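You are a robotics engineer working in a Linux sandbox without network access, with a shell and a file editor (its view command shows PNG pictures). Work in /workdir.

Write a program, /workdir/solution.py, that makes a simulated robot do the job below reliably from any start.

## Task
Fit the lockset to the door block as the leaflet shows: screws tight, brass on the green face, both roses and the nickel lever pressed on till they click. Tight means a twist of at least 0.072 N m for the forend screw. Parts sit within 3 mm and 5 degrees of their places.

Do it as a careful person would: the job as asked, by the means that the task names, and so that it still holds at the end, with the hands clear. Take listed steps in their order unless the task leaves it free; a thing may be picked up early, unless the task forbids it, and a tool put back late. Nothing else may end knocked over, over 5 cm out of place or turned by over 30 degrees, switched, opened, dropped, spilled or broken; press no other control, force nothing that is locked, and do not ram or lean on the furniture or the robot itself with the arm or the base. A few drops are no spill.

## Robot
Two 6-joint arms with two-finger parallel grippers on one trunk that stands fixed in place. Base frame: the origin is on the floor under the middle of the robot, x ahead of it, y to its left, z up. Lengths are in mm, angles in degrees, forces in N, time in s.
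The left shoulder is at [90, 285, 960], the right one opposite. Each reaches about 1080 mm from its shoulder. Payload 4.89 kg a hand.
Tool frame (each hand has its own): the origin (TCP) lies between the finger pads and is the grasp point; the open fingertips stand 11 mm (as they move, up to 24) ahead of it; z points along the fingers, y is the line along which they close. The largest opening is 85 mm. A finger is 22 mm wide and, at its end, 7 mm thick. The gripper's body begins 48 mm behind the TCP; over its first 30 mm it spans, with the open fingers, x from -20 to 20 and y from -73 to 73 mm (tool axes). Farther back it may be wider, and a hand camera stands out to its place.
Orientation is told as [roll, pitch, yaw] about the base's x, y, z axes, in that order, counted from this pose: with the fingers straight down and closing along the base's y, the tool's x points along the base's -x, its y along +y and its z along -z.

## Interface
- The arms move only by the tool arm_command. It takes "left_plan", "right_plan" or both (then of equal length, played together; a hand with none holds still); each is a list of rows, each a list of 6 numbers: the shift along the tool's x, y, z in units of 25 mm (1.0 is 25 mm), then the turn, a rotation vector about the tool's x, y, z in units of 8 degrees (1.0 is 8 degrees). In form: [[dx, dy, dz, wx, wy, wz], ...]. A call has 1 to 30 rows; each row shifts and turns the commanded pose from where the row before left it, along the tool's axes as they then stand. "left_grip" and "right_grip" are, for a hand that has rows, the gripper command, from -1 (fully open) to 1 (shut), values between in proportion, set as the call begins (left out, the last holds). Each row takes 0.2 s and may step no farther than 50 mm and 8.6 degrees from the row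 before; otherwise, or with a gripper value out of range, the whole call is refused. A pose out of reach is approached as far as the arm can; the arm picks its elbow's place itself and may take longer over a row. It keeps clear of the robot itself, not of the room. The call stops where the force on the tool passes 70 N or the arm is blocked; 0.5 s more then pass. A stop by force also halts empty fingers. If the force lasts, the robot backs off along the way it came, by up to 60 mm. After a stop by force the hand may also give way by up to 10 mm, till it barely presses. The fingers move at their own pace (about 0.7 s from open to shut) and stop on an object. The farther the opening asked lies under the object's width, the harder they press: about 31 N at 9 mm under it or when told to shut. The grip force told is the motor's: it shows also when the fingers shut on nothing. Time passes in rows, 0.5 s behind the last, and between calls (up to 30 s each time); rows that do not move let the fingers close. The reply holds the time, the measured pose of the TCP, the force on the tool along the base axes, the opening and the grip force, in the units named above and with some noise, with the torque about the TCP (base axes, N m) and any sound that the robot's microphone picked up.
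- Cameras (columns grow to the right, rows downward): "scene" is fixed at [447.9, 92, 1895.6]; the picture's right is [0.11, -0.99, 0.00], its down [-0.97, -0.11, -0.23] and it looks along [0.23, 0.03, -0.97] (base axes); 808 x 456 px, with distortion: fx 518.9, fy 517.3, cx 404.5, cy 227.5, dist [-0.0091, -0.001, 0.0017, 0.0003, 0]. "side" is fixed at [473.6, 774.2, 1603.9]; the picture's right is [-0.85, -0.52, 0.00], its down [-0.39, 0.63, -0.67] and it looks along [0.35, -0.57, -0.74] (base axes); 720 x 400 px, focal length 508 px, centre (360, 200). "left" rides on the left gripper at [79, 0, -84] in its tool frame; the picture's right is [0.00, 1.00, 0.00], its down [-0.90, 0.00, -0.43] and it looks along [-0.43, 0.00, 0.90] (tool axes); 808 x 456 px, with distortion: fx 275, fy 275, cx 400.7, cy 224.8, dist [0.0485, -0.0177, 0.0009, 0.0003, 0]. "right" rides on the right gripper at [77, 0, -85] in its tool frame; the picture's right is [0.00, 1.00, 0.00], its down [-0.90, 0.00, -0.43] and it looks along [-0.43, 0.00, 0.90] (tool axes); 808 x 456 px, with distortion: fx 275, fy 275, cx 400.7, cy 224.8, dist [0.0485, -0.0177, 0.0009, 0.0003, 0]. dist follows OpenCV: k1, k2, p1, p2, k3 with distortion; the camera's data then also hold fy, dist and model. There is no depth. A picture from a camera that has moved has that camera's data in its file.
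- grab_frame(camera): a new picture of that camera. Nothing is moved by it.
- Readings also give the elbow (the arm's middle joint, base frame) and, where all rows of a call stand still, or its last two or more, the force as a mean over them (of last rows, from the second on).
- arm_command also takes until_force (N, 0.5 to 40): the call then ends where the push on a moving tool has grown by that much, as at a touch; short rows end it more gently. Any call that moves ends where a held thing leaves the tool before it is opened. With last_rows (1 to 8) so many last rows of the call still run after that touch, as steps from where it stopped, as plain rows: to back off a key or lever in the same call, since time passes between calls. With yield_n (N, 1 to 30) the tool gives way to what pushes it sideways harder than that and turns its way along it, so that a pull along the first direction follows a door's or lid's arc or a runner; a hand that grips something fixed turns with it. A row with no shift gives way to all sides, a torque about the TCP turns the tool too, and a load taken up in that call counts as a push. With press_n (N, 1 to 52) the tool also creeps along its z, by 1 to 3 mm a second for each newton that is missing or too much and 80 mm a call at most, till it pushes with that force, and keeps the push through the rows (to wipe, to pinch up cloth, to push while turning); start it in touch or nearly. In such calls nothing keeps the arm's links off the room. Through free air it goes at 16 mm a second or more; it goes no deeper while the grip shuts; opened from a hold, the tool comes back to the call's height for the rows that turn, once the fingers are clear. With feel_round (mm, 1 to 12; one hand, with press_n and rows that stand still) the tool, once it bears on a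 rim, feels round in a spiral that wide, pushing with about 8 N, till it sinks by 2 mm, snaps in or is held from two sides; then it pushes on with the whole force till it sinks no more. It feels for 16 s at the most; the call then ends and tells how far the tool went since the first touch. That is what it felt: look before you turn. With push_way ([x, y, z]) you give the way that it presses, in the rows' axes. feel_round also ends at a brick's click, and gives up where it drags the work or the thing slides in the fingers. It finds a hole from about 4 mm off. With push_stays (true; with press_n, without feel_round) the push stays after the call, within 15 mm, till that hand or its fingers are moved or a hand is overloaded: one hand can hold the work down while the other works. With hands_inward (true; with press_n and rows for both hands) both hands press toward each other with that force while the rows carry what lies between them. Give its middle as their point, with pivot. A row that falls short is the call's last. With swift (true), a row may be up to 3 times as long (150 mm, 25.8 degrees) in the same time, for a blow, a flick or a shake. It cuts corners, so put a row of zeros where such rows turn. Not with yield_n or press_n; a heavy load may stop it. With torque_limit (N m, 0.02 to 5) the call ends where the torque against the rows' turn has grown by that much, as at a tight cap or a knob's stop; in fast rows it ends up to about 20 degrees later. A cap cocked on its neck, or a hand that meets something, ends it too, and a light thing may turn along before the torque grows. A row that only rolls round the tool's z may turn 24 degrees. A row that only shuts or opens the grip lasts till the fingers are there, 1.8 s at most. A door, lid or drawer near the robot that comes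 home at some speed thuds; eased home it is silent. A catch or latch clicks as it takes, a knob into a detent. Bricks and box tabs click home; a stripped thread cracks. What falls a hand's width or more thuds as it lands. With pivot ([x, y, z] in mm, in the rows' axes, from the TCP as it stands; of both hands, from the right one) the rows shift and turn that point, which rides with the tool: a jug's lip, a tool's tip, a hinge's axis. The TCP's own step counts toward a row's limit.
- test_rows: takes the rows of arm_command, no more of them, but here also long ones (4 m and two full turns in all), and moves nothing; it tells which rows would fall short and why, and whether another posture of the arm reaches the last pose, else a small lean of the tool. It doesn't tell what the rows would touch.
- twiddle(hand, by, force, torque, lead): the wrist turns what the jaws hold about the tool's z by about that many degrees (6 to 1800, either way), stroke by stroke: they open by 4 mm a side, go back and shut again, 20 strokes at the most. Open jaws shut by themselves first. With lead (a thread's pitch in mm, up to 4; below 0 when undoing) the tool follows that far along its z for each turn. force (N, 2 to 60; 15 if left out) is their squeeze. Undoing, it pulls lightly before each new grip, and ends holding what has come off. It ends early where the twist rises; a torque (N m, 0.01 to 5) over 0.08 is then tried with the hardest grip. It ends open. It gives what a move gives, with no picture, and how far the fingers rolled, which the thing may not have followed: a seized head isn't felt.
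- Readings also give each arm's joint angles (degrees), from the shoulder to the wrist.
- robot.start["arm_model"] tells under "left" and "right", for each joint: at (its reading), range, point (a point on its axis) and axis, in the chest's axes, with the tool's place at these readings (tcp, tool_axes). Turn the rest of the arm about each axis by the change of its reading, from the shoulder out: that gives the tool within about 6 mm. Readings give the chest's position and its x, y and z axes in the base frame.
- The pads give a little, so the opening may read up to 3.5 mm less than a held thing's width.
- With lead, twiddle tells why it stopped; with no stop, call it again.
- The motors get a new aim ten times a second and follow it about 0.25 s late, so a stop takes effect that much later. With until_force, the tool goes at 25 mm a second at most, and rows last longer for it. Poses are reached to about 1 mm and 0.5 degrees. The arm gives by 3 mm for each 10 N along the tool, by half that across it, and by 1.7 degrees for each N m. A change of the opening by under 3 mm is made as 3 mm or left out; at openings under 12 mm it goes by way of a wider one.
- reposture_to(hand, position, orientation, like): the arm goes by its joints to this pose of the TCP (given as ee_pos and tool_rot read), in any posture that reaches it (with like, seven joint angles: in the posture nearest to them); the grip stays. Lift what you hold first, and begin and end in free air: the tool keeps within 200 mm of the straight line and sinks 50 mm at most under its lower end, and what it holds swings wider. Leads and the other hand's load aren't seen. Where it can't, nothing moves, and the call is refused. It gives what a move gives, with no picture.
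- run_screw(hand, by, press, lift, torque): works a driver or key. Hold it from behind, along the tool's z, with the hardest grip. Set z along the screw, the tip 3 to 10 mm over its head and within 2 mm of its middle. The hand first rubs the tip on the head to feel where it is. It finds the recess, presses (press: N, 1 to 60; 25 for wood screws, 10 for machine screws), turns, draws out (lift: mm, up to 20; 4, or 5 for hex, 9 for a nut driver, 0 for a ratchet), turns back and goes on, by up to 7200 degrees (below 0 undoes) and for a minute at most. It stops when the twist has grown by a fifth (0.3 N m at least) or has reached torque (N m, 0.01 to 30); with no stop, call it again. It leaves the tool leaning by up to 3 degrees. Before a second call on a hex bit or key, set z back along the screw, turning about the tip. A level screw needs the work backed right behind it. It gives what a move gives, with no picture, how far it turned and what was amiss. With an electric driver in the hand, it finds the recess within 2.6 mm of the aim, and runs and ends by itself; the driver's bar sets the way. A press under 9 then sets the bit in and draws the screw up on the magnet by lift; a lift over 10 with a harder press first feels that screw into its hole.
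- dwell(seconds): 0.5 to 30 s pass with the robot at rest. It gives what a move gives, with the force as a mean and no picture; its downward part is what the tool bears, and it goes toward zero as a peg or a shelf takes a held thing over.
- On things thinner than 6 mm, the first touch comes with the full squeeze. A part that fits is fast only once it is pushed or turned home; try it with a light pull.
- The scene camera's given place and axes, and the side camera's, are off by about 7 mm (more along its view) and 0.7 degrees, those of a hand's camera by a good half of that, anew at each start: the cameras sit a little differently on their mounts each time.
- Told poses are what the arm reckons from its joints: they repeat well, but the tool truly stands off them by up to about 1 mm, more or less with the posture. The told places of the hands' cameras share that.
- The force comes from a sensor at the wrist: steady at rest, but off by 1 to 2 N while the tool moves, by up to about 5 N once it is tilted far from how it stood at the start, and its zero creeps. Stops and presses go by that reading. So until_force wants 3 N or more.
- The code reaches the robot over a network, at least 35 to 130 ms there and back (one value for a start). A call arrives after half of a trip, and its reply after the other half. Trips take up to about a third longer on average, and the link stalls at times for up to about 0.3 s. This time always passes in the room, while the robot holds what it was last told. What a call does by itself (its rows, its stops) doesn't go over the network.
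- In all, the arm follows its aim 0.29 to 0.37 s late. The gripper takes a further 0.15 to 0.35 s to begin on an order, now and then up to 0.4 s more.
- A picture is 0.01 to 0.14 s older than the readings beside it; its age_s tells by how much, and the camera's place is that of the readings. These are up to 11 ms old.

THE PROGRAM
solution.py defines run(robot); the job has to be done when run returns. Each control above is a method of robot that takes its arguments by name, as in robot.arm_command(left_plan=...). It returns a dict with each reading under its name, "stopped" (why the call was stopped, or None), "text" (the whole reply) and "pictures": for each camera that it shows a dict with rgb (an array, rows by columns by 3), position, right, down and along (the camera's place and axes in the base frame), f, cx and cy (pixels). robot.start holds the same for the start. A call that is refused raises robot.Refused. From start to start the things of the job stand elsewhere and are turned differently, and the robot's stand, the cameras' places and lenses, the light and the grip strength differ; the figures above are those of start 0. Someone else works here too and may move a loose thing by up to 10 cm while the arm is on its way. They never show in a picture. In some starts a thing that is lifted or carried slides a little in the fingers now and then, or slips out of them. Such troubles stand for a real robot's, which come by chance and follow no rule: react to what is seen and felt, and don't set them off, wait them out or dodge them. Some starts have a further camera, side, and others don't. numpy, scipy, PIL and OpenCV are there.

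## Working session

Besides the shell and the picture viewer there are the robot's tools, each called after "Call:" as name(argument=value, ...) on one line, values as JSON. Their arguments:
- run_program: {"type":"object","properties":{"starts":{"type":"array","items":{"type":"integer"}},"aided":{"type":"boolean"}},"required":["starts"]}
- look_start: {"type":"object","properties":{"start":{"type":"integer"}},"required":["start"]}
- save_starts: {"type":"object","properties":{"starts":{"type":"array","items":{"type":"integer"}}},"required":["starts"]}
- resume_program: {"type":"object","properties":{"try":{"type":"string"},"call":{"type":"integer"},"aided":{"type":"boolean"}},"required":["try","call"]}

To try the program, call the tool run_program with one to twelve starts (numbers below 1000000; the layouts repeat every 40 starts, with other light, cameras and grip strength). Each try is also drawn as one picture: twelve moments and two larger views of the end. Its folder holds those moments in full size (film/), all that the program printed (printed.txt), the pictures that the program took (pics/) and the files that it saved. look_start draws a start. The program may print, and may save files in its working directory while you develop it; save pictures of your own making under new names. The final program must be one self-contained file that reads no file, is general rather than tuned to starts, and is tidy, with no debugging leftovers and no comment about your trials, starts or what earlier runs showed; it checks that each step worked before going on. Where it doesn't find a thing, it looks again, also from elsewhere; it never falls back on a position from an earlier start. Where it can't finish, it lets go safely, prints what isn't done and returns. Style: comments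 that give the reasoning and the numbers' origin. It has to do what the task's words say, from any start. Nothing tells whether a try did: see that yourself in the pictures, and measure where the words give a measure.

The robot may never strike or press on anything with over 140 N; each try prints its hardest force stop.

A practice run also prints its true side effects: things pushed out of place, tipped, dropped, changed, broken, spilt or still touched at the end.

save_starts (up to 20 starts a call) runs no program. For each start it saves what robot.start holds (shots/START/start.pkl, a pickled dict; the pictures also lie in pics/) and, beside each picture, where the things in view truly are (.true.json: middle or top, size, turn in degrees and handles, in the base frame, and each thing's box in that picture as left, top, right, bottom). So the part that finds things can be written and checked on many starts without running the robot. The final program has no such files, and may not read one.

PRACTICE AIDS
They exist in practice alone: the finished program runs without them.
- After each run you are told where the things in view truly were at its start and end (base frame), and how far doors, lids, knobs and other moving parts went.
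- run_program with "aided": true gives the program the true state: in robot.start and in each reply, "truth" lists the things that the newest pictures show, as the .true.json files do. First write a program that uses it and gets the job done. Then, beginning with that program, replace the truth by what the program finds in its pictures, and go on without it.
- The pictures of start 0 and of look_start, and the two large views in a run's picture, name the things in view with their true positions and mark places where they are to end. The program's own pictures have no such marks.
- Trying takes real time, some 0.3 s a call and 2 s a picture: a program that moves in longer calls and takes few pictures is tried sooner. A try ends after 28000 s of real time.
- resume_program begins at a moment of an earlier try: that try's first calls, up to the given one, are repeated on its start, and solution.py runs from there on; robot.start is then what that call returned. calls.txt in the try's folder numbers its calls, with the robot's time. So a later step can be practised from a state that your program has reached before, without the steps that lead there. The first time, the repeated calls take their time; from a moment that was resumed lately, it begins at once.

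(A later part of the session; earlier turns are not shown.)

```bash
cd /workdir; cat src/p6_eyes.py
```

```text
# ---------------------------------------------------------------------------
# Looking about.
# ---------------------------------------------------------------------------

def camera_turns():
    """Many ways to hold a camera that looks level or downward along its z."""
    turns = np.tile(np.eye(4), (4000, 1, 1))
    turns[:, :3, :3] = Rotation.random(len(turns), random_state=2).as_matrix()
    return turns[turns[:, 2, 2] < 0.1]


# The share of a shape's lines that lie on edges: from which a find is taken as it is, from
# which it is taken after a close look, and from which a thing known to be there is measured.
SURE, LIKELY, FAINTLY = 0.72, 0.5, 0.35
CAMERA_TURNS = camera_turns()
# The spots where a loose part may lie within the arms' reach, in the door's axes.
TABLE_SPOTS = np.array([(x, y, 5 - DOOR_HEIGHT) for x in range(-185, 260, 30) for y in range(-555, 560, 30)], float)


class Eyes(Cell):
    """The arms as bearers of cameras."""

    def __init__(self, robot):
        super().__init__(robot)
        self.pictures = []
        self.mounts = {hand: np.eye(4) for hand in HANDS}   # from each camera's told place to its true one
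        self.glare = dict.fromkeys(HANDS, 0.0)
        self.lenses = {}                                     # each camera's told place in its tool's axes
        for hand in HANDS:
            shot = robot.start["pictures"].get(hand) or self.call("grab_frame", camera=hand)["pictures"][hand]
            self.lenses[hand] = inv(self.tool(hand)) @ frame(shot["position"], shot["along"], shot["right"])

    def arm(self, hand):
        return arm_solids(hand, self.joints(hand), self.tool(hand), self.opening(hand))

    def snap(self, hand):
        shot = self.call("grab_frame", camera=hand)["pictures"][hand]
        picture = Picture(hand, shot, self.arm("left") + self.arm("right"))
        picture.pose = picture.told @ self.mounts[hand]
        self.glare[hand] += (picture.glare - self.glare[hand]) / 3
        self.pictures = self.pictures[-29:] + [picture]
        return picture

    def look(self, hands, points, distance, way=-Z, unlike=(), across=0 * Z, but=None):
        """Take a picture of these points with one of these hands.

        It is taken from about this far, as nearly along way and at right angles to across
        as can be, and from another side than the pictures in unlike.  but is the part that
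        the points lie on.
        """
        views = []
        for hand in hands:
            other, opening = OTHER[hand], self.opening(hand) if self.held(hand) else 85
            farther = np.repeat([1, 1.3, 1.7], len(CAMERA_TURNS))
            aims = np.tile(CAMERA_TURNS, (3, 1, 1))
            aims[:, :3, 3] = points.mean(0) - aims[:, :3, 2] * distance * farther[:, None]
            cameras = aims @ turn(X, -11)   # the fingers stand in the picture's lower part
            tools = cameras @ inv(self.lenses[hand])
            joints = joints_for(hand, tools)
            worth = (aims[:, :3, 2] @ way - 1.5 * (aims[:, :3, 2] @ across) ** 2 - 0.5 * np.log(farther)
                     - 0.5 * self.glare[hand] - np.nan_to_num(np.abs(joints - self.joints(hand)) @ JOINT_COST) / 2500)
            for picture in unlike:
                alike = aims[:, :3, 2] @ unit(points.mean(0) - picture.pose[:3, 3])
                worth -= 0.4 * np.exp(8 * (alike - 1)) + 0.06 * cameras[:, :3, 0] @ picture.pose[:3, 0] / len(unlike)
            order = [k for k in np.argsort(-worth) if leeway(joints[k]) > 8][:400]
            if not order:
                continue
            busy = self.busy(other)
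            space = Space(hand, self.riding(hand, opening), self.solids(), self.bulk(other) if busy else None)
            others = self.things(but) + (self.arm(other) if busy else [])
            for k in np.array(order)[space.clearance(joints[order]) > 15][:60]:
                local = carry(inv(cameras[k]), points)
                seen = (np.abs(local[:, :2]) < local[:, 2:] * (1.3, 0.75)).all(1) & ~hidden(
                    points, cameras[k][:3, 3], others + [s.at(tools[k]) for s in hand_solids(opening)])
                views.append((worth[k] + 1.5 * seen.mean(), hand, tools[k], opening))
        for _, hand, tool, opening in sorted(views, key=lambda view: -view[0])[:4]:
            try:
                self.park(OTHER[hand])
                self.move(hand, tool, None if self.held(hand) else opening)
                return self.snap(hand)
            except NoWay:
                continue
        raise NoWay("no camera can be brought to a place with a view")

    def explore(self, pictures, tried):
        """Look at the spot of the table that these pictures show worst, and that is not among tried."""
        spots, others = carry(self.door, TABLE_SPOTS), self.things()
        shown = np.where(Solids(others).distance(spots) < 12, np.inf, np.abs(TABLE_SPOTS[:, 1]) / 2000)
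        for picture in pictures:
            eye = picture.pose[:3, 3]
            seen = picture.project(spots)[1] & ~hidden(spots, eye, others + picture.robot_solids)
            shown += seen * sharpness(eye[2] - TABLE, ((spots - eye) ** 2).sum(1)) * (1 - 0.8 * picture.glare)
        for spot in tried:
            shown += 0.7 * (np.linalg.norm(spots - spot, axis=1) < 120)
        tried.append(spots[shown.argmin()])
        near = (np.linalg.norm(spots - tried[-1], axis=1) < 130) & (shown < shown.min() + 0.4)
        pictures.append(self.look(HANDS, spots[near], 400))

    def find_door(self):
        """Look down on the table from high up, and from further places until the door is seen."""
        for count, (hand, y) in enumerate((("left", 200), ("right", -80), ("left", 480), ("right", -350),
                                           ("left", -50), ("right", 200))):
            self.move(hand, frame((620, y, 1140), -Z, -X) @ turn(Y, -12), 85)
            self.snap(hand)
            if count:
                overhead = Overhead(self.pictures, shift(420, -600, TABLE), (800, 1400), [])
                fits = [fit(DOOR, pose @ turn(Z, half), [picture], (8, 8, 5, 0.7, 0.7, 3))
                        for pose in overhead.search(DOOR, shift(0, 0, DOOR_HEIGHT), 3) for half in (0, 180)
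                        for picture in best_views(DOOR, pose, self.pictures, [], 2)]
                best = max(fits, key=lambda seen: seen.share * min(seen.count, 300))
                if best.share > 0.7 and best.count > 250:
                    return frame((*best.pose[:2, 3], TABLE + DOOR_HEIGHT), Z, best.pose[:3, 0])
        raise Trouble("the door block is not to be seen")

    def survey(self):
        """Find the door, calibrate the cameras on it, and take pictures of all the table."""
        self.door = self.find_door()
        points = carry(self.door, [(x, y, z) for x in (-125, 0, 125) for y in (-25, 25) for z in (2, -110)])
        for hand in HANDS:
            taken = []
            for distance in (300, 380, 300, 380):
                taken.append(self.look([hand], points, distance, unlike=taken))
        for _ in range(2):
            self.door, self.mounts = calibrate(self.pictures, self.door)
        pictures, tried = list(self.pictures), []
        for _ in range(6):
            self.explore(pictures, tried)
        self.take_stock(pictures, tried)
        self.unknown = 0

    def take_stock(self, pictures, tried):
        """Find all things whose places are not known, taking more pictures while one is missing.

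        The large ones come first, so that their edges are not taken for those of small ones.
        """
        for part in self.furniture + sorted(self.parts, key=lambda part: -part.shape.radius):
            for more in (0, 2, 3, 3):
                if self.where(part) is None:
                    for _ in range(more):
                        self.explore(pictures, tried)
                    self.seek(part, pictures)
            if part.shape is TOOL_BLOCK and all(tall.pose is not None for tall in self.furniture[:2]):
                self.unknown = min(self.unknown, 110)   # the lock in its block is the tallest of the rest

    def seek(self, part, pictures):
        """Seek a thing in these pictures; what is doubtful there gets a closer look."""
        lock, block = self.parts[0], self.furniture[2]
        patch, yaws = (self.door @ TABLE_CORNER, TABLE_SIZE), (0, 360)
        if part.shape is LEAFLET:
            patch, yaws = (self.door @ LEAFLET_PATCH[0], LEAFLET_PATCH[1]), (-35, 35)
        if part in (lock, block) and self.where(lock) is None:
            for seen in candidates(LOADED_BLOCK, block.rests, pictures, self.things(but=block), patch)[:1]:
                if seen.share > SURE:
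                    block.pose, lock.pose = seen.pose, seen.pose @ LOCK_IN_BLOCK
                    return
        others = self.things()
        for seen in candidates(part.shape, part.rests, pictures, others, patch, part.brass, yaws)[:3]:
            if seen.share < SURE and part in self.parts:
                close = []
                for _ in range(2):
                    close.append(self.look_at(part, seen.pose, close))
                pictures += close
                seen = fit_lying(part.shape, seen.pose, close, others)
            if seen.share > LIKELY:
                part.pose = seen.pose
                return

    def look_at(self, part, pose, unlike=(), **options):
        points = carry(pose, part.shape.balls[::1 + len(part.shape.balls) // 20, :3])
        return self.look([hand for hand in HANDS if not self.busy(hand)], points, 160 + 1.2 * part.shape.radius,
                         unlike=unlike, but=part, **options)

    def refit(self, part, pictures):
        """Fit a lying thing anew.  If it is not plainly where it was, someone may have moved it by up to 10 cm."""
        others = self.things(but=part)
        seen = fit_lying(part.shape, part.pose, pictures, others, 3.0)
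        if seen.share < SURE:
            reach = 110 + part.shape.radius
            patch = shift(*carry(part.pose, part.shape.middle)[:2] - reach, TABLE), (2 * reach, 2 * reach)
            for elsewhere in candidates(part.shape, part.rests, pictures, others, patch, part.brass)[:1]:
                if elsewhere.share > max(seen.share + 0.12, LIKELY):
                    return elsewhere
        return seen

    def review(self, pictures, but=None):
        """Note it if these pictures show a loose thing plainly elsewhere than it was thought to be."""
        for part in self.furniture[1:] + self.parts:
            if part is not but and part.pose is not None and not part.fitted:
                middle = carry(part.pose, part.shape.middle)
                if any(p.project(middle[None])[1][0] and np.linalg.norm(p.pose[:3, 3] - middle) < 400 for p in pictures):
                    seen = self.refit(part, pictures)
                    if seen.share > SURE and np.linalg.norm(carry(seen.pose, part.shape.middle) - middle) > 8:
                        part.pose = seen.pose

    def find(self, part):
        """Seek a missing thing: in its hole, if it was lost there, then round that place, then all over the table."""
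        pictures = []
        if part.lost_at is not None:
            if part in self.parts and np.linalg.norm(
                    carry(inv(self.door @ part.home), part.lost_at)[:2] - part.shape.middle[:2]) < 15:
                if self.inspect(part) is not None:
                    return
            points = np.c_[part.lost_at[:2] + 90 * np.r_[CORNERS, [[0, 0]]], np.full(5, TABLE + 5)]
            for _ in range(2):
                pictures.append(self.look(HANDS, points, 330, unlike=pictures))
            self.review(pictures)
        self.take_stock(pictures, [])
        if part.pose is None:
            raise Trouble(f"the {part.name} is nowhere to be seen")

    def register(self, picture, part):
        """Put a picture right by what it shows of the door round a part's place.  Returns the correction.

        That takes out what the arm misjudges of its own pose, and what is left of the camera's error.
        """
        fitted = [other for other in self.parts if other.fitted and other is not part]
        pieces = [(DOOR, np.eye(4))] + [(other.shape, inv(self.door) @ other.pose) for other in fitted]
        solids, marks = [], []
        for shape, pose in pieces:
            cover = Solids(shape.at(pose))
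            marks = [m for m in marks if cover.distance(m.pose[None, :3, 3])[0] > 0.3] + [m.at(pose) for m in shape.marks]
            solids += shape.at(pose)
        others = self.things(but=DOOR) + (part.shape.at(part.pose) if part.fitted else [])
        seen = fit(Shape(solids, marks), self.door, [picture], (1.5, 1.5, 1.5, 0.3, 0.3, 0.3), others, self.door @ part.home)
        correction = self.door @ inv(seen.pose) if seen.share > LIKELY and seen.count > 60 else np.eye(4)
        picture.pose = correction @ picture.pose
        picture.robot_solids = [s.at(correction) for s in picture.robot_solids]
        return correction

    def gauge(self, part, pictures):
        """Measure how a part really lies in its hand.  It slides and turns mostly between the pads."""
        pose, tool, others = self.where(part), self.tool(part.hand), self.things(but=part)
        pads = tool @ shift(0, 0, fingertip(part.grasp.width) - 6)
        seen = fit(part.shape, pose, pictures, (2, 1.2, 2, 1.5, 4, 1.5), others, pads)
        if seen.share < SURE:
            farther = fit(part.shape, pose, pictures, (6, 1.5, 6, 4, 14, 4), others, pads)
            seen = farther if farther.share > seen.share + 0.05 else seen
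        if seen.share > FAINTLY:
            step = step_of(inv(pose) @ seen.pose)
            step[5] *= part.shape not in (ROSE, SCREW)   # how a round part is turned cannot be seen
            part.grasp = part.grasp.but(inv(pose @ pose_of(step)) @ tool)
        return seen.share > FAINTLY

    def inspect(self, part):
        """How far a part in the door is from home, seen from two sides; None if it is not there."""
        home = self.door @ part.home
        pose = part.pose if part.fitted else home
        pictures = []
        for _ in range(2):
            pictures.append(self.look_at(part, pose, pictures, way=-0.5 * unit(Z + home[:3, 2]), across=0.6 * home[:3, 2]))
            self.register(pictures[-1], part)
        others = self.things(but=part)
        outs = [carry(inv(home), pose[:3, 3])[2]] if part.fitted else np.arange(0, part.stroke - 4, 10)
        seen = max((fit(part.shape, home @ shift(0, 0, out), pictures, (0.6, 0.6, 4, 0.7, 0.7, 0.7), others) for out in outs),
                   key=lambda seen: seen.share)
        if seen.share < (FAINTLY if part.fitted else SURE):
            return None
        out = carry(inv(home), seen.pose[:3, 3])[2]
        part.pose, part.fitted = home @ shift(0, 0, out), True
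        return out
```

```bash
cd /workdir; cat src/p7_job.py src/dev.py
```

```text
# ---------------------------------------------------------------------------
# The job.
# ---------------------------------------------------------------------------

# Where a part catches on a rim, the aim is tried again this far off, in case of a steady error.
NUDGES = [(0, 0), (0, 0), (0.7, 0), (-0.7, 0), (0, 0.7), (0, -0.7)]
SNAP_FORCE = 36.0    # the roses snap at about 20 N and the nickel lever at 27 N
HELD_FORCE = 24.0    # what a part can be pushed with before it slides between the pads
SCREW_TORQUE = 0.1   # well over the 0.072 N m asked for, and about what the pads can bring to bear
SCREW_LEAD = 0.7     # an M4 thread
SCREW_CLEAR = 22.0   # from a seated head, the fingertips are then clear of the bolts


class Fitter(Eyes):
    """The steps of the job.  Each raises Trouble if it did not work, and leaves things so that it can be tried again."""

    block_was = None   # where the slotted block stood before it was slid aside

    def close_on(self, hand, part, grasp):
        """From just behind a grasp, go in and shut the fingers; come back if that goes amiss."""
        start, tool = self.tool(hand), self.where(part) @ grasp.pose
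        self.straight(hand, tool @ shift(0, 0, 10 - BACK))
        if part.shape is SCREW:
            # The pads must reach within a millimetre of the table, so they feel for it.
            self.settle(hand, tool @ shift(0, 0, -8), until_force=6)
            if self.straight(hand, shift(0, 0, -3) @ tool, 2, until_force=4):
                self.straight(hand, shift(0, 0, 0.5) @ self.tool(hand))
        else:
            self.straight(hand, tool, 5, until_force=7, still=2)
        if apart(self.tool(hand), tool)[0] < 3.5:
            least = 1.5 if part.shape is SCREW and not grasp.fits else grasp.width - 3.5
            if least < self.grip(hand, 0) < grasp.width + 2.5:
                return
            self.grip(hand, grasp.opening)
        self.straight(hand, start)
        raise Trouble(f"the {hand} hand got no proper hold of the {part.name}")

    def let_go(self, hand, grasp):
        self.grip(hand, grasp.opening)
        self.straight(hand, self.tool(hand) @ shift(0, 0, -BACK))

    def take(self, part, hand, grasp, pose):
        """Take hold of a lying thing.  Returns False if the last look shows it moved, so that a new plan is needed."""
        self.park(OTHER[hand])
        self.move(hand, pose @ grasp.pose @ shift(0, 0, -BACK), grasp.opening)
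        part.pose, pictures = pose, [self.snap(hand)]
        self.review(pictures, but=part)
        seen = self.refit(part, pictures)
        if seen.share < FAINTLY:
            part.lose(pose)
            return False
        part.pose = seen.pose
        distance, angle = apart(pose @ grasp.pose, seen.pose @ grasp.pose)
        if distance > 5 or angle > 8:
            return False
        try:
            self.close_on(hand, part, grasp)
        except Trouble:
            part.lose(pose)
            raise
        part.pose, part.hand, part.grasp = None, hand, grasp
        return True

    def put(self, part, pose):
        """Lower a held thing to the table at this pose, and let go of it."""
        hand, grasp = part.hand, part.grasp
        self.straight(hand, shift(0, 0, -3) @ pose @ grasp.pose, 4, until_force=4)
        part.pose, part.hand = shift(*(self.where(part) - pose)[:2, 3], 0) @ pose, None
        self.let_go(hand, grasp)

    def lay_down(self, part, regrasp=True):
        """Lay a held part on a free spot; for a regrasp, on one from which it can be taken well."""
        poses = self.places(part)[:12]
        if regrasp:
            poses.sort(key=lambda pose: -self.chain(part, pose)[0])
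        self.park(OTHER[part.hand])
        for pose in poses:
            try:
                self.move(part.hand, shift(0, 0, LIFT / 2) @ pose @ part.grasp.pose)
            except NoWay:
                continue
            return self.put(part, pose)
        raise Trouble(f"there is no place to lay the {part.name} down")

    def hand_over(self, part, taker, grasp, pose):
        giver = part.hand
        self.move(giver, pose @ part.grasp.pose)
        self.gauge(part, [self.snap(giver)])
        if self.agree(part.grasp, grasp):
            self.move(taker, self.where(part) @ grasp.pose @ shift(0, 0, -BACK), grasp.opening)
            self.gauge(part, [self.snap(giver), self.snap(taker)])
            self.close_on(taker, part, grasp)
            given, part.hand, part.grasp = part.grasp, taker, grasp
            self.let_go(giver, given)

    def fetch(self, part):
        """Get a part into a hand, so held that it can be put home."""
        for _ in range(12):
            if self.where(part) is None:
                self.find(part)
            if part.fitted:
                return
            chain = self.chain(part)[1]
            if not part.hand:
                if self.take(part, *(chain[0] if chain else self.any_pick(part))):
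                    self.straight(part.hand, shift(0, 0, LIFT) @ self.tool(part.hand), 12)
            elif not chain:
                self.lay_down(part)
            elif len(chain) > 1:
                self.hand_over(part, *chain[1])
            else:
                return
        raise Trouble(f"the {part.name} could not be taken in a way that lets it be fitted")

    def any_pick(self, part):
        """The best way to take a part at all, to lay it down where there is more room."""
        picks = self.picks(part, part.pose, self.solids(but=part))
        if not picks:
            part.lose(part.pose)
            raise Trouble(f"no hand can get at the {part.name}")
        hand, grasp = max(picks, key=lambda pick: min(picks[pick][0], 14) - pick[1].cost)
        return hand, grasp, picks[hand, grasp][1]

    def aim(self, part, nudge):
        """Bring a held part exactly before its hole, seen from both hands.  Returns the home it is aimed at."""
        hand, other = part.hand, OTHER[part.hand]
        home = self.homes(part)[self.fit_ease(hand, part, part.grasp, self.solids(but=part)).argmax()] @ shift(*nudge, 0)
        before = home @ shift(0, 0, part.stroke)
        if apart(self.where(part), before)[0] > AHEAD:
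            self.move(hand, before @ shift(0, 0, AHEAD) @ part.grasp.pose)
        own = self.snap(hand)
        self.register(own, part)
        self.gauge(part, [own])
        self.settle(hand, before @ part.grasp.pose, until_force=6)

        # One camera cannot tell how far away a thing is, so the other hand's looks from the side.
        balls = part.shape.balls
        lead = balls[balls[:, 2] - balls[:, 3] < (balls[:, 2] - balls[:, 3]).min() + 3, :3]
        points = carry(before, np.r_[lead[::1 + len(lead) // 12], balls[::1 + len(balls) // 6, :3]])
        try:
            side = [self.look([other], points, 150, -0.4 * unit(Z + home[:3, 2]),
                              across=unit(points.mean(0) - own.pose[:3, 3]), but=part)]
        except NoWay:
            side = []
        for _ in range(4):
            pictures = [self.snap(hand)] + side
            for picture in pictures:
                self.register(picture, part)
            if not self.gauge(part, pictures):
                raise Trouble(f"the {part.name} cannot be made out in the hand")
            error = inv(before) @ self.where(part)
            if np.linalg.norm((carry(error, lead) - lead)[:, :2], axis=1).max() < 0.4 and apart(error, np.eye(4))[1] < 1.2:
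                break
            self.settle(hand, before @ part.grasp.pose, until_force=6)
            side = [self.snap(other) for _ in side]
        return home

    def push(self, part, home, force):
        """Push a held part toward home with this force at most.  Returns how far from home it stays."""
        self.straight(part.hand, home @ shift(0, 0, -1 - 0.3 * force) @ part.grasp.pose, 4, until_force=force)
        return carry(inv(home), self.where(part)[:3, 3])[2]

    def insert(self, part):
        """Put a held part into its hole, and let go of it there."""
        hand, snaps = part.hand, self.snaps
        for nudge in NUDGES:
            self.stop_backing()
            home = self.aim(part, nudge)
            self.park(OTHER[hand])
            self.back(part)
            out = self.push(part, home, 4 if part.shape is SCREW else 8)
            for _ in range(3):
                # A screw would only tip over between the pads; the others can feel their way in.
                if out > part.short + 2 and part.shape is not SCREW:
                    self.press(hand, -home[:3, 2], 12, 4, feel_round=3)
                    felt = carry(inv(home), self.where(part)[:3, 3])
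                    home, before = home @ shift(*felt[:2], 0), out
                    out = self.push(part, home, 8)
                    if out > before - 1.5:
                        break
            if out < part.short + 2:
                break
            self.straight(hand, shift(home[:3, 2] * (part.stroke - out)) @ self.tool(hand), 10)
        else:
            raise Trouble(f"the {part.name} does not go in")
        if part.shape is not SCREW:
            self.push(part, home, HELD_FORCE if part.short else 14)
            part.fast |= self.snaps > snaps
        part.pose, part.hand, part.fitted = self.door @ part.home @ shift(0, 0, 0 if part.fast else part.short), None, True
        self.let_go(hand, part.grasp)

    def press_on(self, part, hand, force, **options):
        """Press a fitted part toward the door with the fingertips."""
        ease, touch, opening = self.presses(part, hand)
        if ease <= 0:
            raise NoWay(f"the {hand} hand cannot get at the {part.name} to press it")
        home = self.door @ part.home
        out = home[:3, 2]
        self.move(hand, shift(part.pose[:3, 3] - home[:3, 3] + 18 * out) @ touch, opening)
        self.straight(hand, shift(-4 * out) @ touch, 3, until_force=7)
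        self.press(hand, -out, force, **options)

    def draw_back(self, hand, part):
        # A press leaves the commanded pose up to 18 mm deeper than the tool, so the first move falls short.
        away = shift(22 * part.pose[:3, 2]) @ self.tool(hand)
        for _ in range(2):
            self.straight(hand, away)

    def back(self, part):
        """The brass lever sits loose, and must be held against the nickel lever's push."""
        if part.shape is NICKEL_LEVER and not self.backing:
            hand = OTHER[part.fitters[0]]
            self.press_on(self.parts[6], hand, SNAP_FORCE + 4, push_stays=True)
            self.backing = hand

    def stop_backing(self):
        hand, self.backing = self.backing, None
        if hand:
            self.draw_back(hand, self.parts[6])

    def press_home(self, part):
        """Press a fitted part home, and listen for its snap."""
        self.back(part)
        hand = max(part.fitters, key=lambda hand: self.presses(part, hand)[0])
        self.park(OTHER[hand])
        snaps = self.snaps
        self.press_on(part, hand, SNAP_FORCE if part.short else 15)
        part.fast |= self.snaps > snaps
        self.draw_back(hand, part)

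    def over_screw(self, screw):
        """The hand that can turn a screw, its tool's pose with the shut fingertips on the seated head, and its lean.

        At the end of its reach, the hand has to lean by a few degrees.
        """
        head = (self.door @ screw.home)[:3, 3]
        for lean in np.arange(0, 8, 0.5):
            ways = []
            for hand in HANDS:
                outward = unit((head - ARM_BASE * (1, -1 if hand == "left" else 1, 1)) * (X + Y))
                tip = shift(head) @ turn(np.cross(outward, Z), lean) @ frame(0 * Z, -Z, -self.door[:3, 0])
                tool = tip @ shift(0, 0, -fingertip(0))
                ways.append((leeway(joints_for(hand, tool @ shift(0, 0, -SCREW_CLEAR))), hand, tool))
            ease, hand, tool = max(ways, key=lambda way: way[0])
            if ease > 3:
                return hand, tool, lean
        raise NoWay(f"the {screw.name} is out of reach")

    def tighten(self, screw):
        """Turn a screw in with the fingertips until its head is down and the twist has risen."""
        hand, seat, lean = self.over_screw(screw)
        self.park(OTHER[hand])
        self.move(hand, seat @ shift(0, 0, -SCREW_CLEAR), 30)
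        seat = inv(self.register(self.snap(hand), screw)) @ seat
        # The pads take the head, 4 mm high, as deep as leaves their corners, 17 mm out, clear of the forend.
        depth = 3.2 - 17 * math.sin(math.radians(lean)) - fingertip(8.8) + fingertip(0)
        twisted = False
        for _ in range(8):
            self.straight(hand, self.tool(hand) @ shift(0, 0, -7))
            self.move(hand, seat @ shift(0, 0, -SCREW_CLEAR), 0)
            self.settle(hand, seat @ shift(0, 0, -screw.short - 4), until_force=5)
            self.straight(hand, seat @ shift(0, 0, 3), 2, until_force=4)
            out = -carry(inv(seat), self.tool(hand)[:3, 3])[2]
            if twisted and out < 1.3:
                screw.pose, screw.fast = self.door @ screw.home, True
            if screw.fast or out < -2:
                break
            self.straight(hand, seat @ shift(0, 0, -out - 2), opening=18)
            self.settle(hand, seat @ shift(0, 0, depth - out), until_force=5)
            stopped = self.call("twiddle", hand=hand, by=900, force=15, torque=SCREW_TORQUE, lead=SCREW_LEAD)["stopped"]
            twisted = "twist" in str(stopped)
        self.straight(hand, self.tool(hand) @ shift(0, 0, -SCREW_CLEAR))

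    def fasten(self, part):
        """Get a part that sits in the door home and fast, and see that it is."""
        out = 0
        for _ in range(4):
            if part.shape is SCREW and not part.fast:
                self.tighten(part)
            elif out > 1.5 or not part.fast:
                self.press_home(part)
            self.stop_backing()
            out = self.inspect(part)
            if out is None:
                part.lose(part.pose)
                raise Trouble(f"the {part.name} has not stayed in the door")
            if part.fast and out < 1.5:
                return
        raise Trouble(f"the {part.name} does not go home")

    def locate(self, thing):
        if thing.pose is not None:
            seen = self.refit(thing, [self.look_at(thing, thing.pose)])
            thing.pose = seen.pose
            if seen.share < LIKELY:
                thing.lose(seen.pose)
        if thing.pose is None:
            self.find(thing)

    def slide(self, thing, goals, cost):
        """Slide a thing over the table to one of these poses, barely lifted."""
        hand, grasp, twin, goal = self.shove(thing, goals, cost / 5)
        if self.take(thing, hand, grasp, thing.pose @ twin):
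            self.straight(hand, shift(0, 0, 1.5) @ self.tool(hand))
            self.straight(hand, shift(0, 0, 1.5) @ goal @ twin @ grasp.pose, 6, until_force=15)
            self.put(thing, shift(0, 0, -1.5) @ self.where(thing))
        self.locate(thing)

    def clear_way(self, part):
        """The brass lever's handle hangs down as it goes in, and the empty block may stand in its way."""
        block, sweep = self.furniture[2], self.sweep(part)
        if part.shape is not BRASS_LEVER or part.hand:
            return
        self.locate(block)
        for _ in range(5):
            if gaps(block.shape, block.pose[None], sweep)[0] > 3:
                return
            self.block_was = block.pose if self.block_was is None else self.block_was
            goals, cost = self.near(block.pose, 160, 3000)
            free = gaps(block.shape, goals, sweep) > 7
            self.slide(block, goals[free], cost[free])
        raise Trouble(f"the {block.name} stays in the {part.name}'s way")

    def put_back(self):
        """Slide the block back, unless it is well within the 5 cm and 30 degrees allowed."""
        block = self.furniture[2]
        for _ in range(4 * (self.block_was is not None)):
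            self.locate(block)
            offs = [apart(block.pose, was) for was in self.block_was @ block.shape.twins]
            twin = np.argmin([angle for _, angle in offs])
            if offs[twin][0] < 40 and offs[twin][1] < 20:
                return
            self.slide(block, *self.near(self.block_was @ block.shape.twins[twin], 36, 600))

    def pair_screws(self):
        """The screws are alike: give each the hole that it is taken to more easily."""
        screws = self.parts[1:3]
        if all(screw.pose is not None and not screw.fitted for screw in screws):
            worths = []
            for _ in range(2):
                worths.append(sum(max(self.chain(screw)[0], -20) for screw in screws))
                screws[0].pose, screws[1].pose = screws[1].pose, screws[0].pose
            if worths[1] > worths[0]:
                screws[0].pose, screws[1].pose = screws[1].pose, screws[0].pose

    def fit_part(self, part):
        if part is self.parts[1]:
            self.pair_screws()
        if not part.fitted:
            self.clear_way(part)
            self.fetch(part)
        if not part.fitted:
            self.insert(part)
        self.fasten(part)

    def persist(self, step, *arguments, tries=6):
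        """Try a step until it works.  Returns whether it did."""
        for _ in range(tries):
            try:
                self.stop_backing()
                step(*arguments)
                return True
            except Trouble as trouble:
                print(f"Trouble: {trouble}.")
        return False

    def clear_hands(self):
        for hand in HANDS:
            if self.held(hand):
                self.lay_down(self.held(hand), regrasp=False)
        for hand in HANDS:
            self.park(hand)

    def work(self):
        """Do the job.  Returns the names of the parts that are not done."""
        to_do = list(self.parts)
        if self.persist(self.survey, tries=2):
            # The green face is the left one, so the left hand backs the brass lever.
            self.parts[7].fitters = ("right",)
            while to_do and self.persist(self.fit_part, to_do[0]):
                to_do.pop(0)
            self.persist(self.clear_hands, tries=3)
            self.persist(self.put_back, tries=3)
        self.persist(self.clear_hands, tries=3)
        return [part.name for part in to_do]


def run(robot):
    left = Fitter(robot).work()
    print("Not done: " + ", ".join(left) + "." if left else "The lockset is fitted.")

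# ---- DEV ----
import pickle,time,traceback
np.set_printoptions(precision=1,suppress=True,linewidth=250)
CEN={'brass lever':(45.5,0,-15.5),'nickel lever':(45.5,0,27.75),'thumbturn cylinder':(0,0,-9),'mortise lock':(0,0,-30.3),'forend screw':(0,0,-12),'brass rose':(0,0,5),'nickel rose':(0,0,5),'leaflet':(96,0,0),'slotted block':(0,0,22),'drilled block':(0,0,9)}
LOG=open('log.txt','w'); DEPTH=[0]; B=[None]
def log(*a): print(f"{B[0].calls:4d} {B[0].now['time']:6.0f}",' '*DEPTH[0]+' '.join(str(x) for x in a),file=LOG,flush=True)
def short(x):
    if isinstance(x,Part): return x.name
    if isinstance(x,np.ndarray) and x.shape==(4,4): return str(x[:3,3])
    if isinstance(x,Grasp): return f'G(w{x.width:.0f} z{x.pose[:3,2].round(2).tolist()} f{int(x.fits)})'
    if isinstance(x,Fit): return f'Fit({x.pose[:3,3]} {x.share:.2f} n{x.count})'
    if isinstance(x,(float,np.floating)): return f'{x:.1f}'
    if isinstance(x,Picture): return f'pic{x.n}{x.hand[0]}'
    if isinstance(x,(list,tuple)): return '['+' '.join(short(y) for y in x[:4])+']'
    if isinstance(x,np.ndarray) and x.size>6: return 'arr'
    return str(x)
_fit=fit; FITS=[]
def fit(shape,pose,pictures,spread,others=(),axes=None):
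    f=_fit(shape,pose,pictures,spread,others,axes); FITS.append((f,pose,shape,pictures,spread,list(others),axes)); del FITS[:-20]; return f
class Dev(Fitter):
    calls=0; npic=0
    def __init__(s,robot):
        B[0]=s; s.truths={}; s.shots=[]; s.cases=[]; super().__init__(robot)
    def call(s,control,**a):
        s.calls+=1
        try: r=Arms.call.__get__(s)  and super().call(control,**a)
        finally:
            for t in s.now.get('truth',[]) if control=='grab_frame' else []:
                L=s.truths.setdefault(t['name'],[])
                if t['name']!='forend screw': L.clear()
                L[:]=[t]+[u for u in L if np.linalg.norm(np.subtract(t['centre'],u['centre']))>3]
        if control!='grab_frame':
            keys=('time','left_','right_','chest','left j','right j','pictures','truth')
            ex=' | '.join(l for l in r['text'].split('\n') if not l.startswith(keys))
            ex=ex.replace('the force on the tool changed by as much as was asked; the commanded pose now lies on the row\'s line, as far along as the tool got','TOUCH')
            h=a.get('hand') or ('left' if 'left_plan' in a else 'right')
            if ex.strip() or 'press_n' in a: log('*',h[0],s.tool(h)[:3,3],'F',r[h+'_contact_force'],'T',r[h+'_ft_torque'][2],'op',s.opening(h),ex[:330])
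        return r
    def snap(s,h):
        p=super().snap(h); p.n=s.npic; s.npic+=1
        shot=dict(s.now['pictures'][h]); shot['rgb']=cv2.imencode('.png',shot['rgb'])[1]
        s.shots.append((h,shot,[(x.pose,x.size,x.corner) for x in p.robot_solids])); return p
    def err(s,part,pose):
        n='forend screw' if part.shape is SCREW else part.name
        if pose is None or n not in CEN or not s.truths.get(n): return ''
        c=carry(pose,CEN[n]); return 'E'+str(min((c-t['centre'] for t in s.truths[n]),key=np.linalg.norm))
    def state(s):
        return dict(door=s.door,mounts=s.mounts,lenses=s.lenses,glare=s.glare,unknown=s.unknown,block_was=s.block_was,parts=[(p.pose,p.fitted,p.fast,p.lost_at) for p in s.parts+s.furniture])
    def dump(s): pickle.dump(dict(shots=s.shots,cases=s.cases,state=s.state(),truths=s.truths),open('dump.pkl','wb'))
def wrap(name):
    f=getattr(Fitter,name)
    def g(s,*a,**k):
        part=next((x for x in a if isinstance(x,Part)),None); quiet=name in ('gauge','register','refit','push','over_screw','chain','seek','grip')
        if name=='fit_part' and not any(s.held(h) for h in HANDS): pickle.dump(s.state(),open(f'state{s.calls}.pkl','wb'))
        if not quiet: log('>',name,*[short(x) for x in a])
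        DEPTH[0]+=1
        try: r=f(s,*a,**k)
        except Trouble as e: log('!',name,e); raise
        finally: DEPTH[0]-=1
        if name in ('gauge','register','refit','inspect'):
            F,pose,shape,pics,spread,others,axes=FITS[-1] if FITS else (None,)*7
            if F is not None: s.cases.append(dict(kind=name,part=part.name,pose=pose,fit=F.pose,share=F.share,pics=[(p.n,p.pose) for p in pics],spread=spread,axes=axes,others=[(x.pose,x.size,x.corner) for x in others],shape=([(x.pose,x.size,x.corner) for x in shape.solids],[(x.pose,x.size,x.corner) for x in shape.marks])))
            c=f'c{len(s.cases)-1}'
            if name=='refit': log('refit',part.name,c,short(a[1]),short(r),s.err(part,r.pose))
            elif name=='register': log('reg',c,short(a[0]),f'{F.share:.2f} n{F.count}',step_of(inv(axes)@r@axes))
            elif name=='gauge': log('gauge',c,short(a[1]),f'{F.share:.2f} n{F.count} step',step_of(inv(pose)@s.where(part)),'rel',step_of(inv(min(s.homes(part),key=lambda H:apart(H,s.where(part))[1]))@s.where(part)),s.err(part,s.where(part)))
            else: log('inspect',c,short(r),f'{F.share:.2f} n{F.count}',s.err(part,part.pose),[t['centre'] for t in s.truths.get(part.name,[])])
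        elif name=='seek': log('seek',part.name,len(a[1]),short(part.pose),s.err(part,part.pose))
        elif name=='chain': log('chain',short(r[0]),''.join(x[0][0] for x in r[1] or []))
        elif quiet: log(name,*[short(x) for x in a],'=',short(r))
        return r
    setattr(Dev,name,g)
for n in 'survey seek find refit register gauge inspect take put lay_down hand_over aim push insert press_on press_home over_screw tighten fasten slide clear_way put_back fit_part chain grip'.split(): wrap(n)
_cand=candidates
def candidates(shape,*a,**k):
    r=_cand(shape,*a,**k); log('cand',[f'{f.share:.2f}@{carry(f.pose,shape.middle)[:2].round()}' for f in r[:4]]); return r
STATE=None; CALL0=0
def run(robot):
    b=Dev(robot) if STATE is None else None; t=time.process_time()
    try:
        if STATE is not None:
            st=pickle.loads(STATE); robot.start.setdefault('pictures',{}); b=Dev(robot); b.calls+=CALL0
            for p,v in zip(b.parts+b.furniture,st.pop('parts')): p.pose,p.fitted,p.fast,p.lost_at=v
            b.__dict__.update(st); b.survey=lambda:None; fp=b.fit_part; done=[p for p in b.parts if p.fitted and p.fast]
            b.fit_part=lambda p: None if p in done else fp(p)
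        left=b.work(); print('LEFT',left,'time',b.now['time'],'calls',b.calls,'pics',b.npic,'cpu',round(time.process_time()-t))
    except Exception: print(traceback.format_exc())
    b.dump()
```

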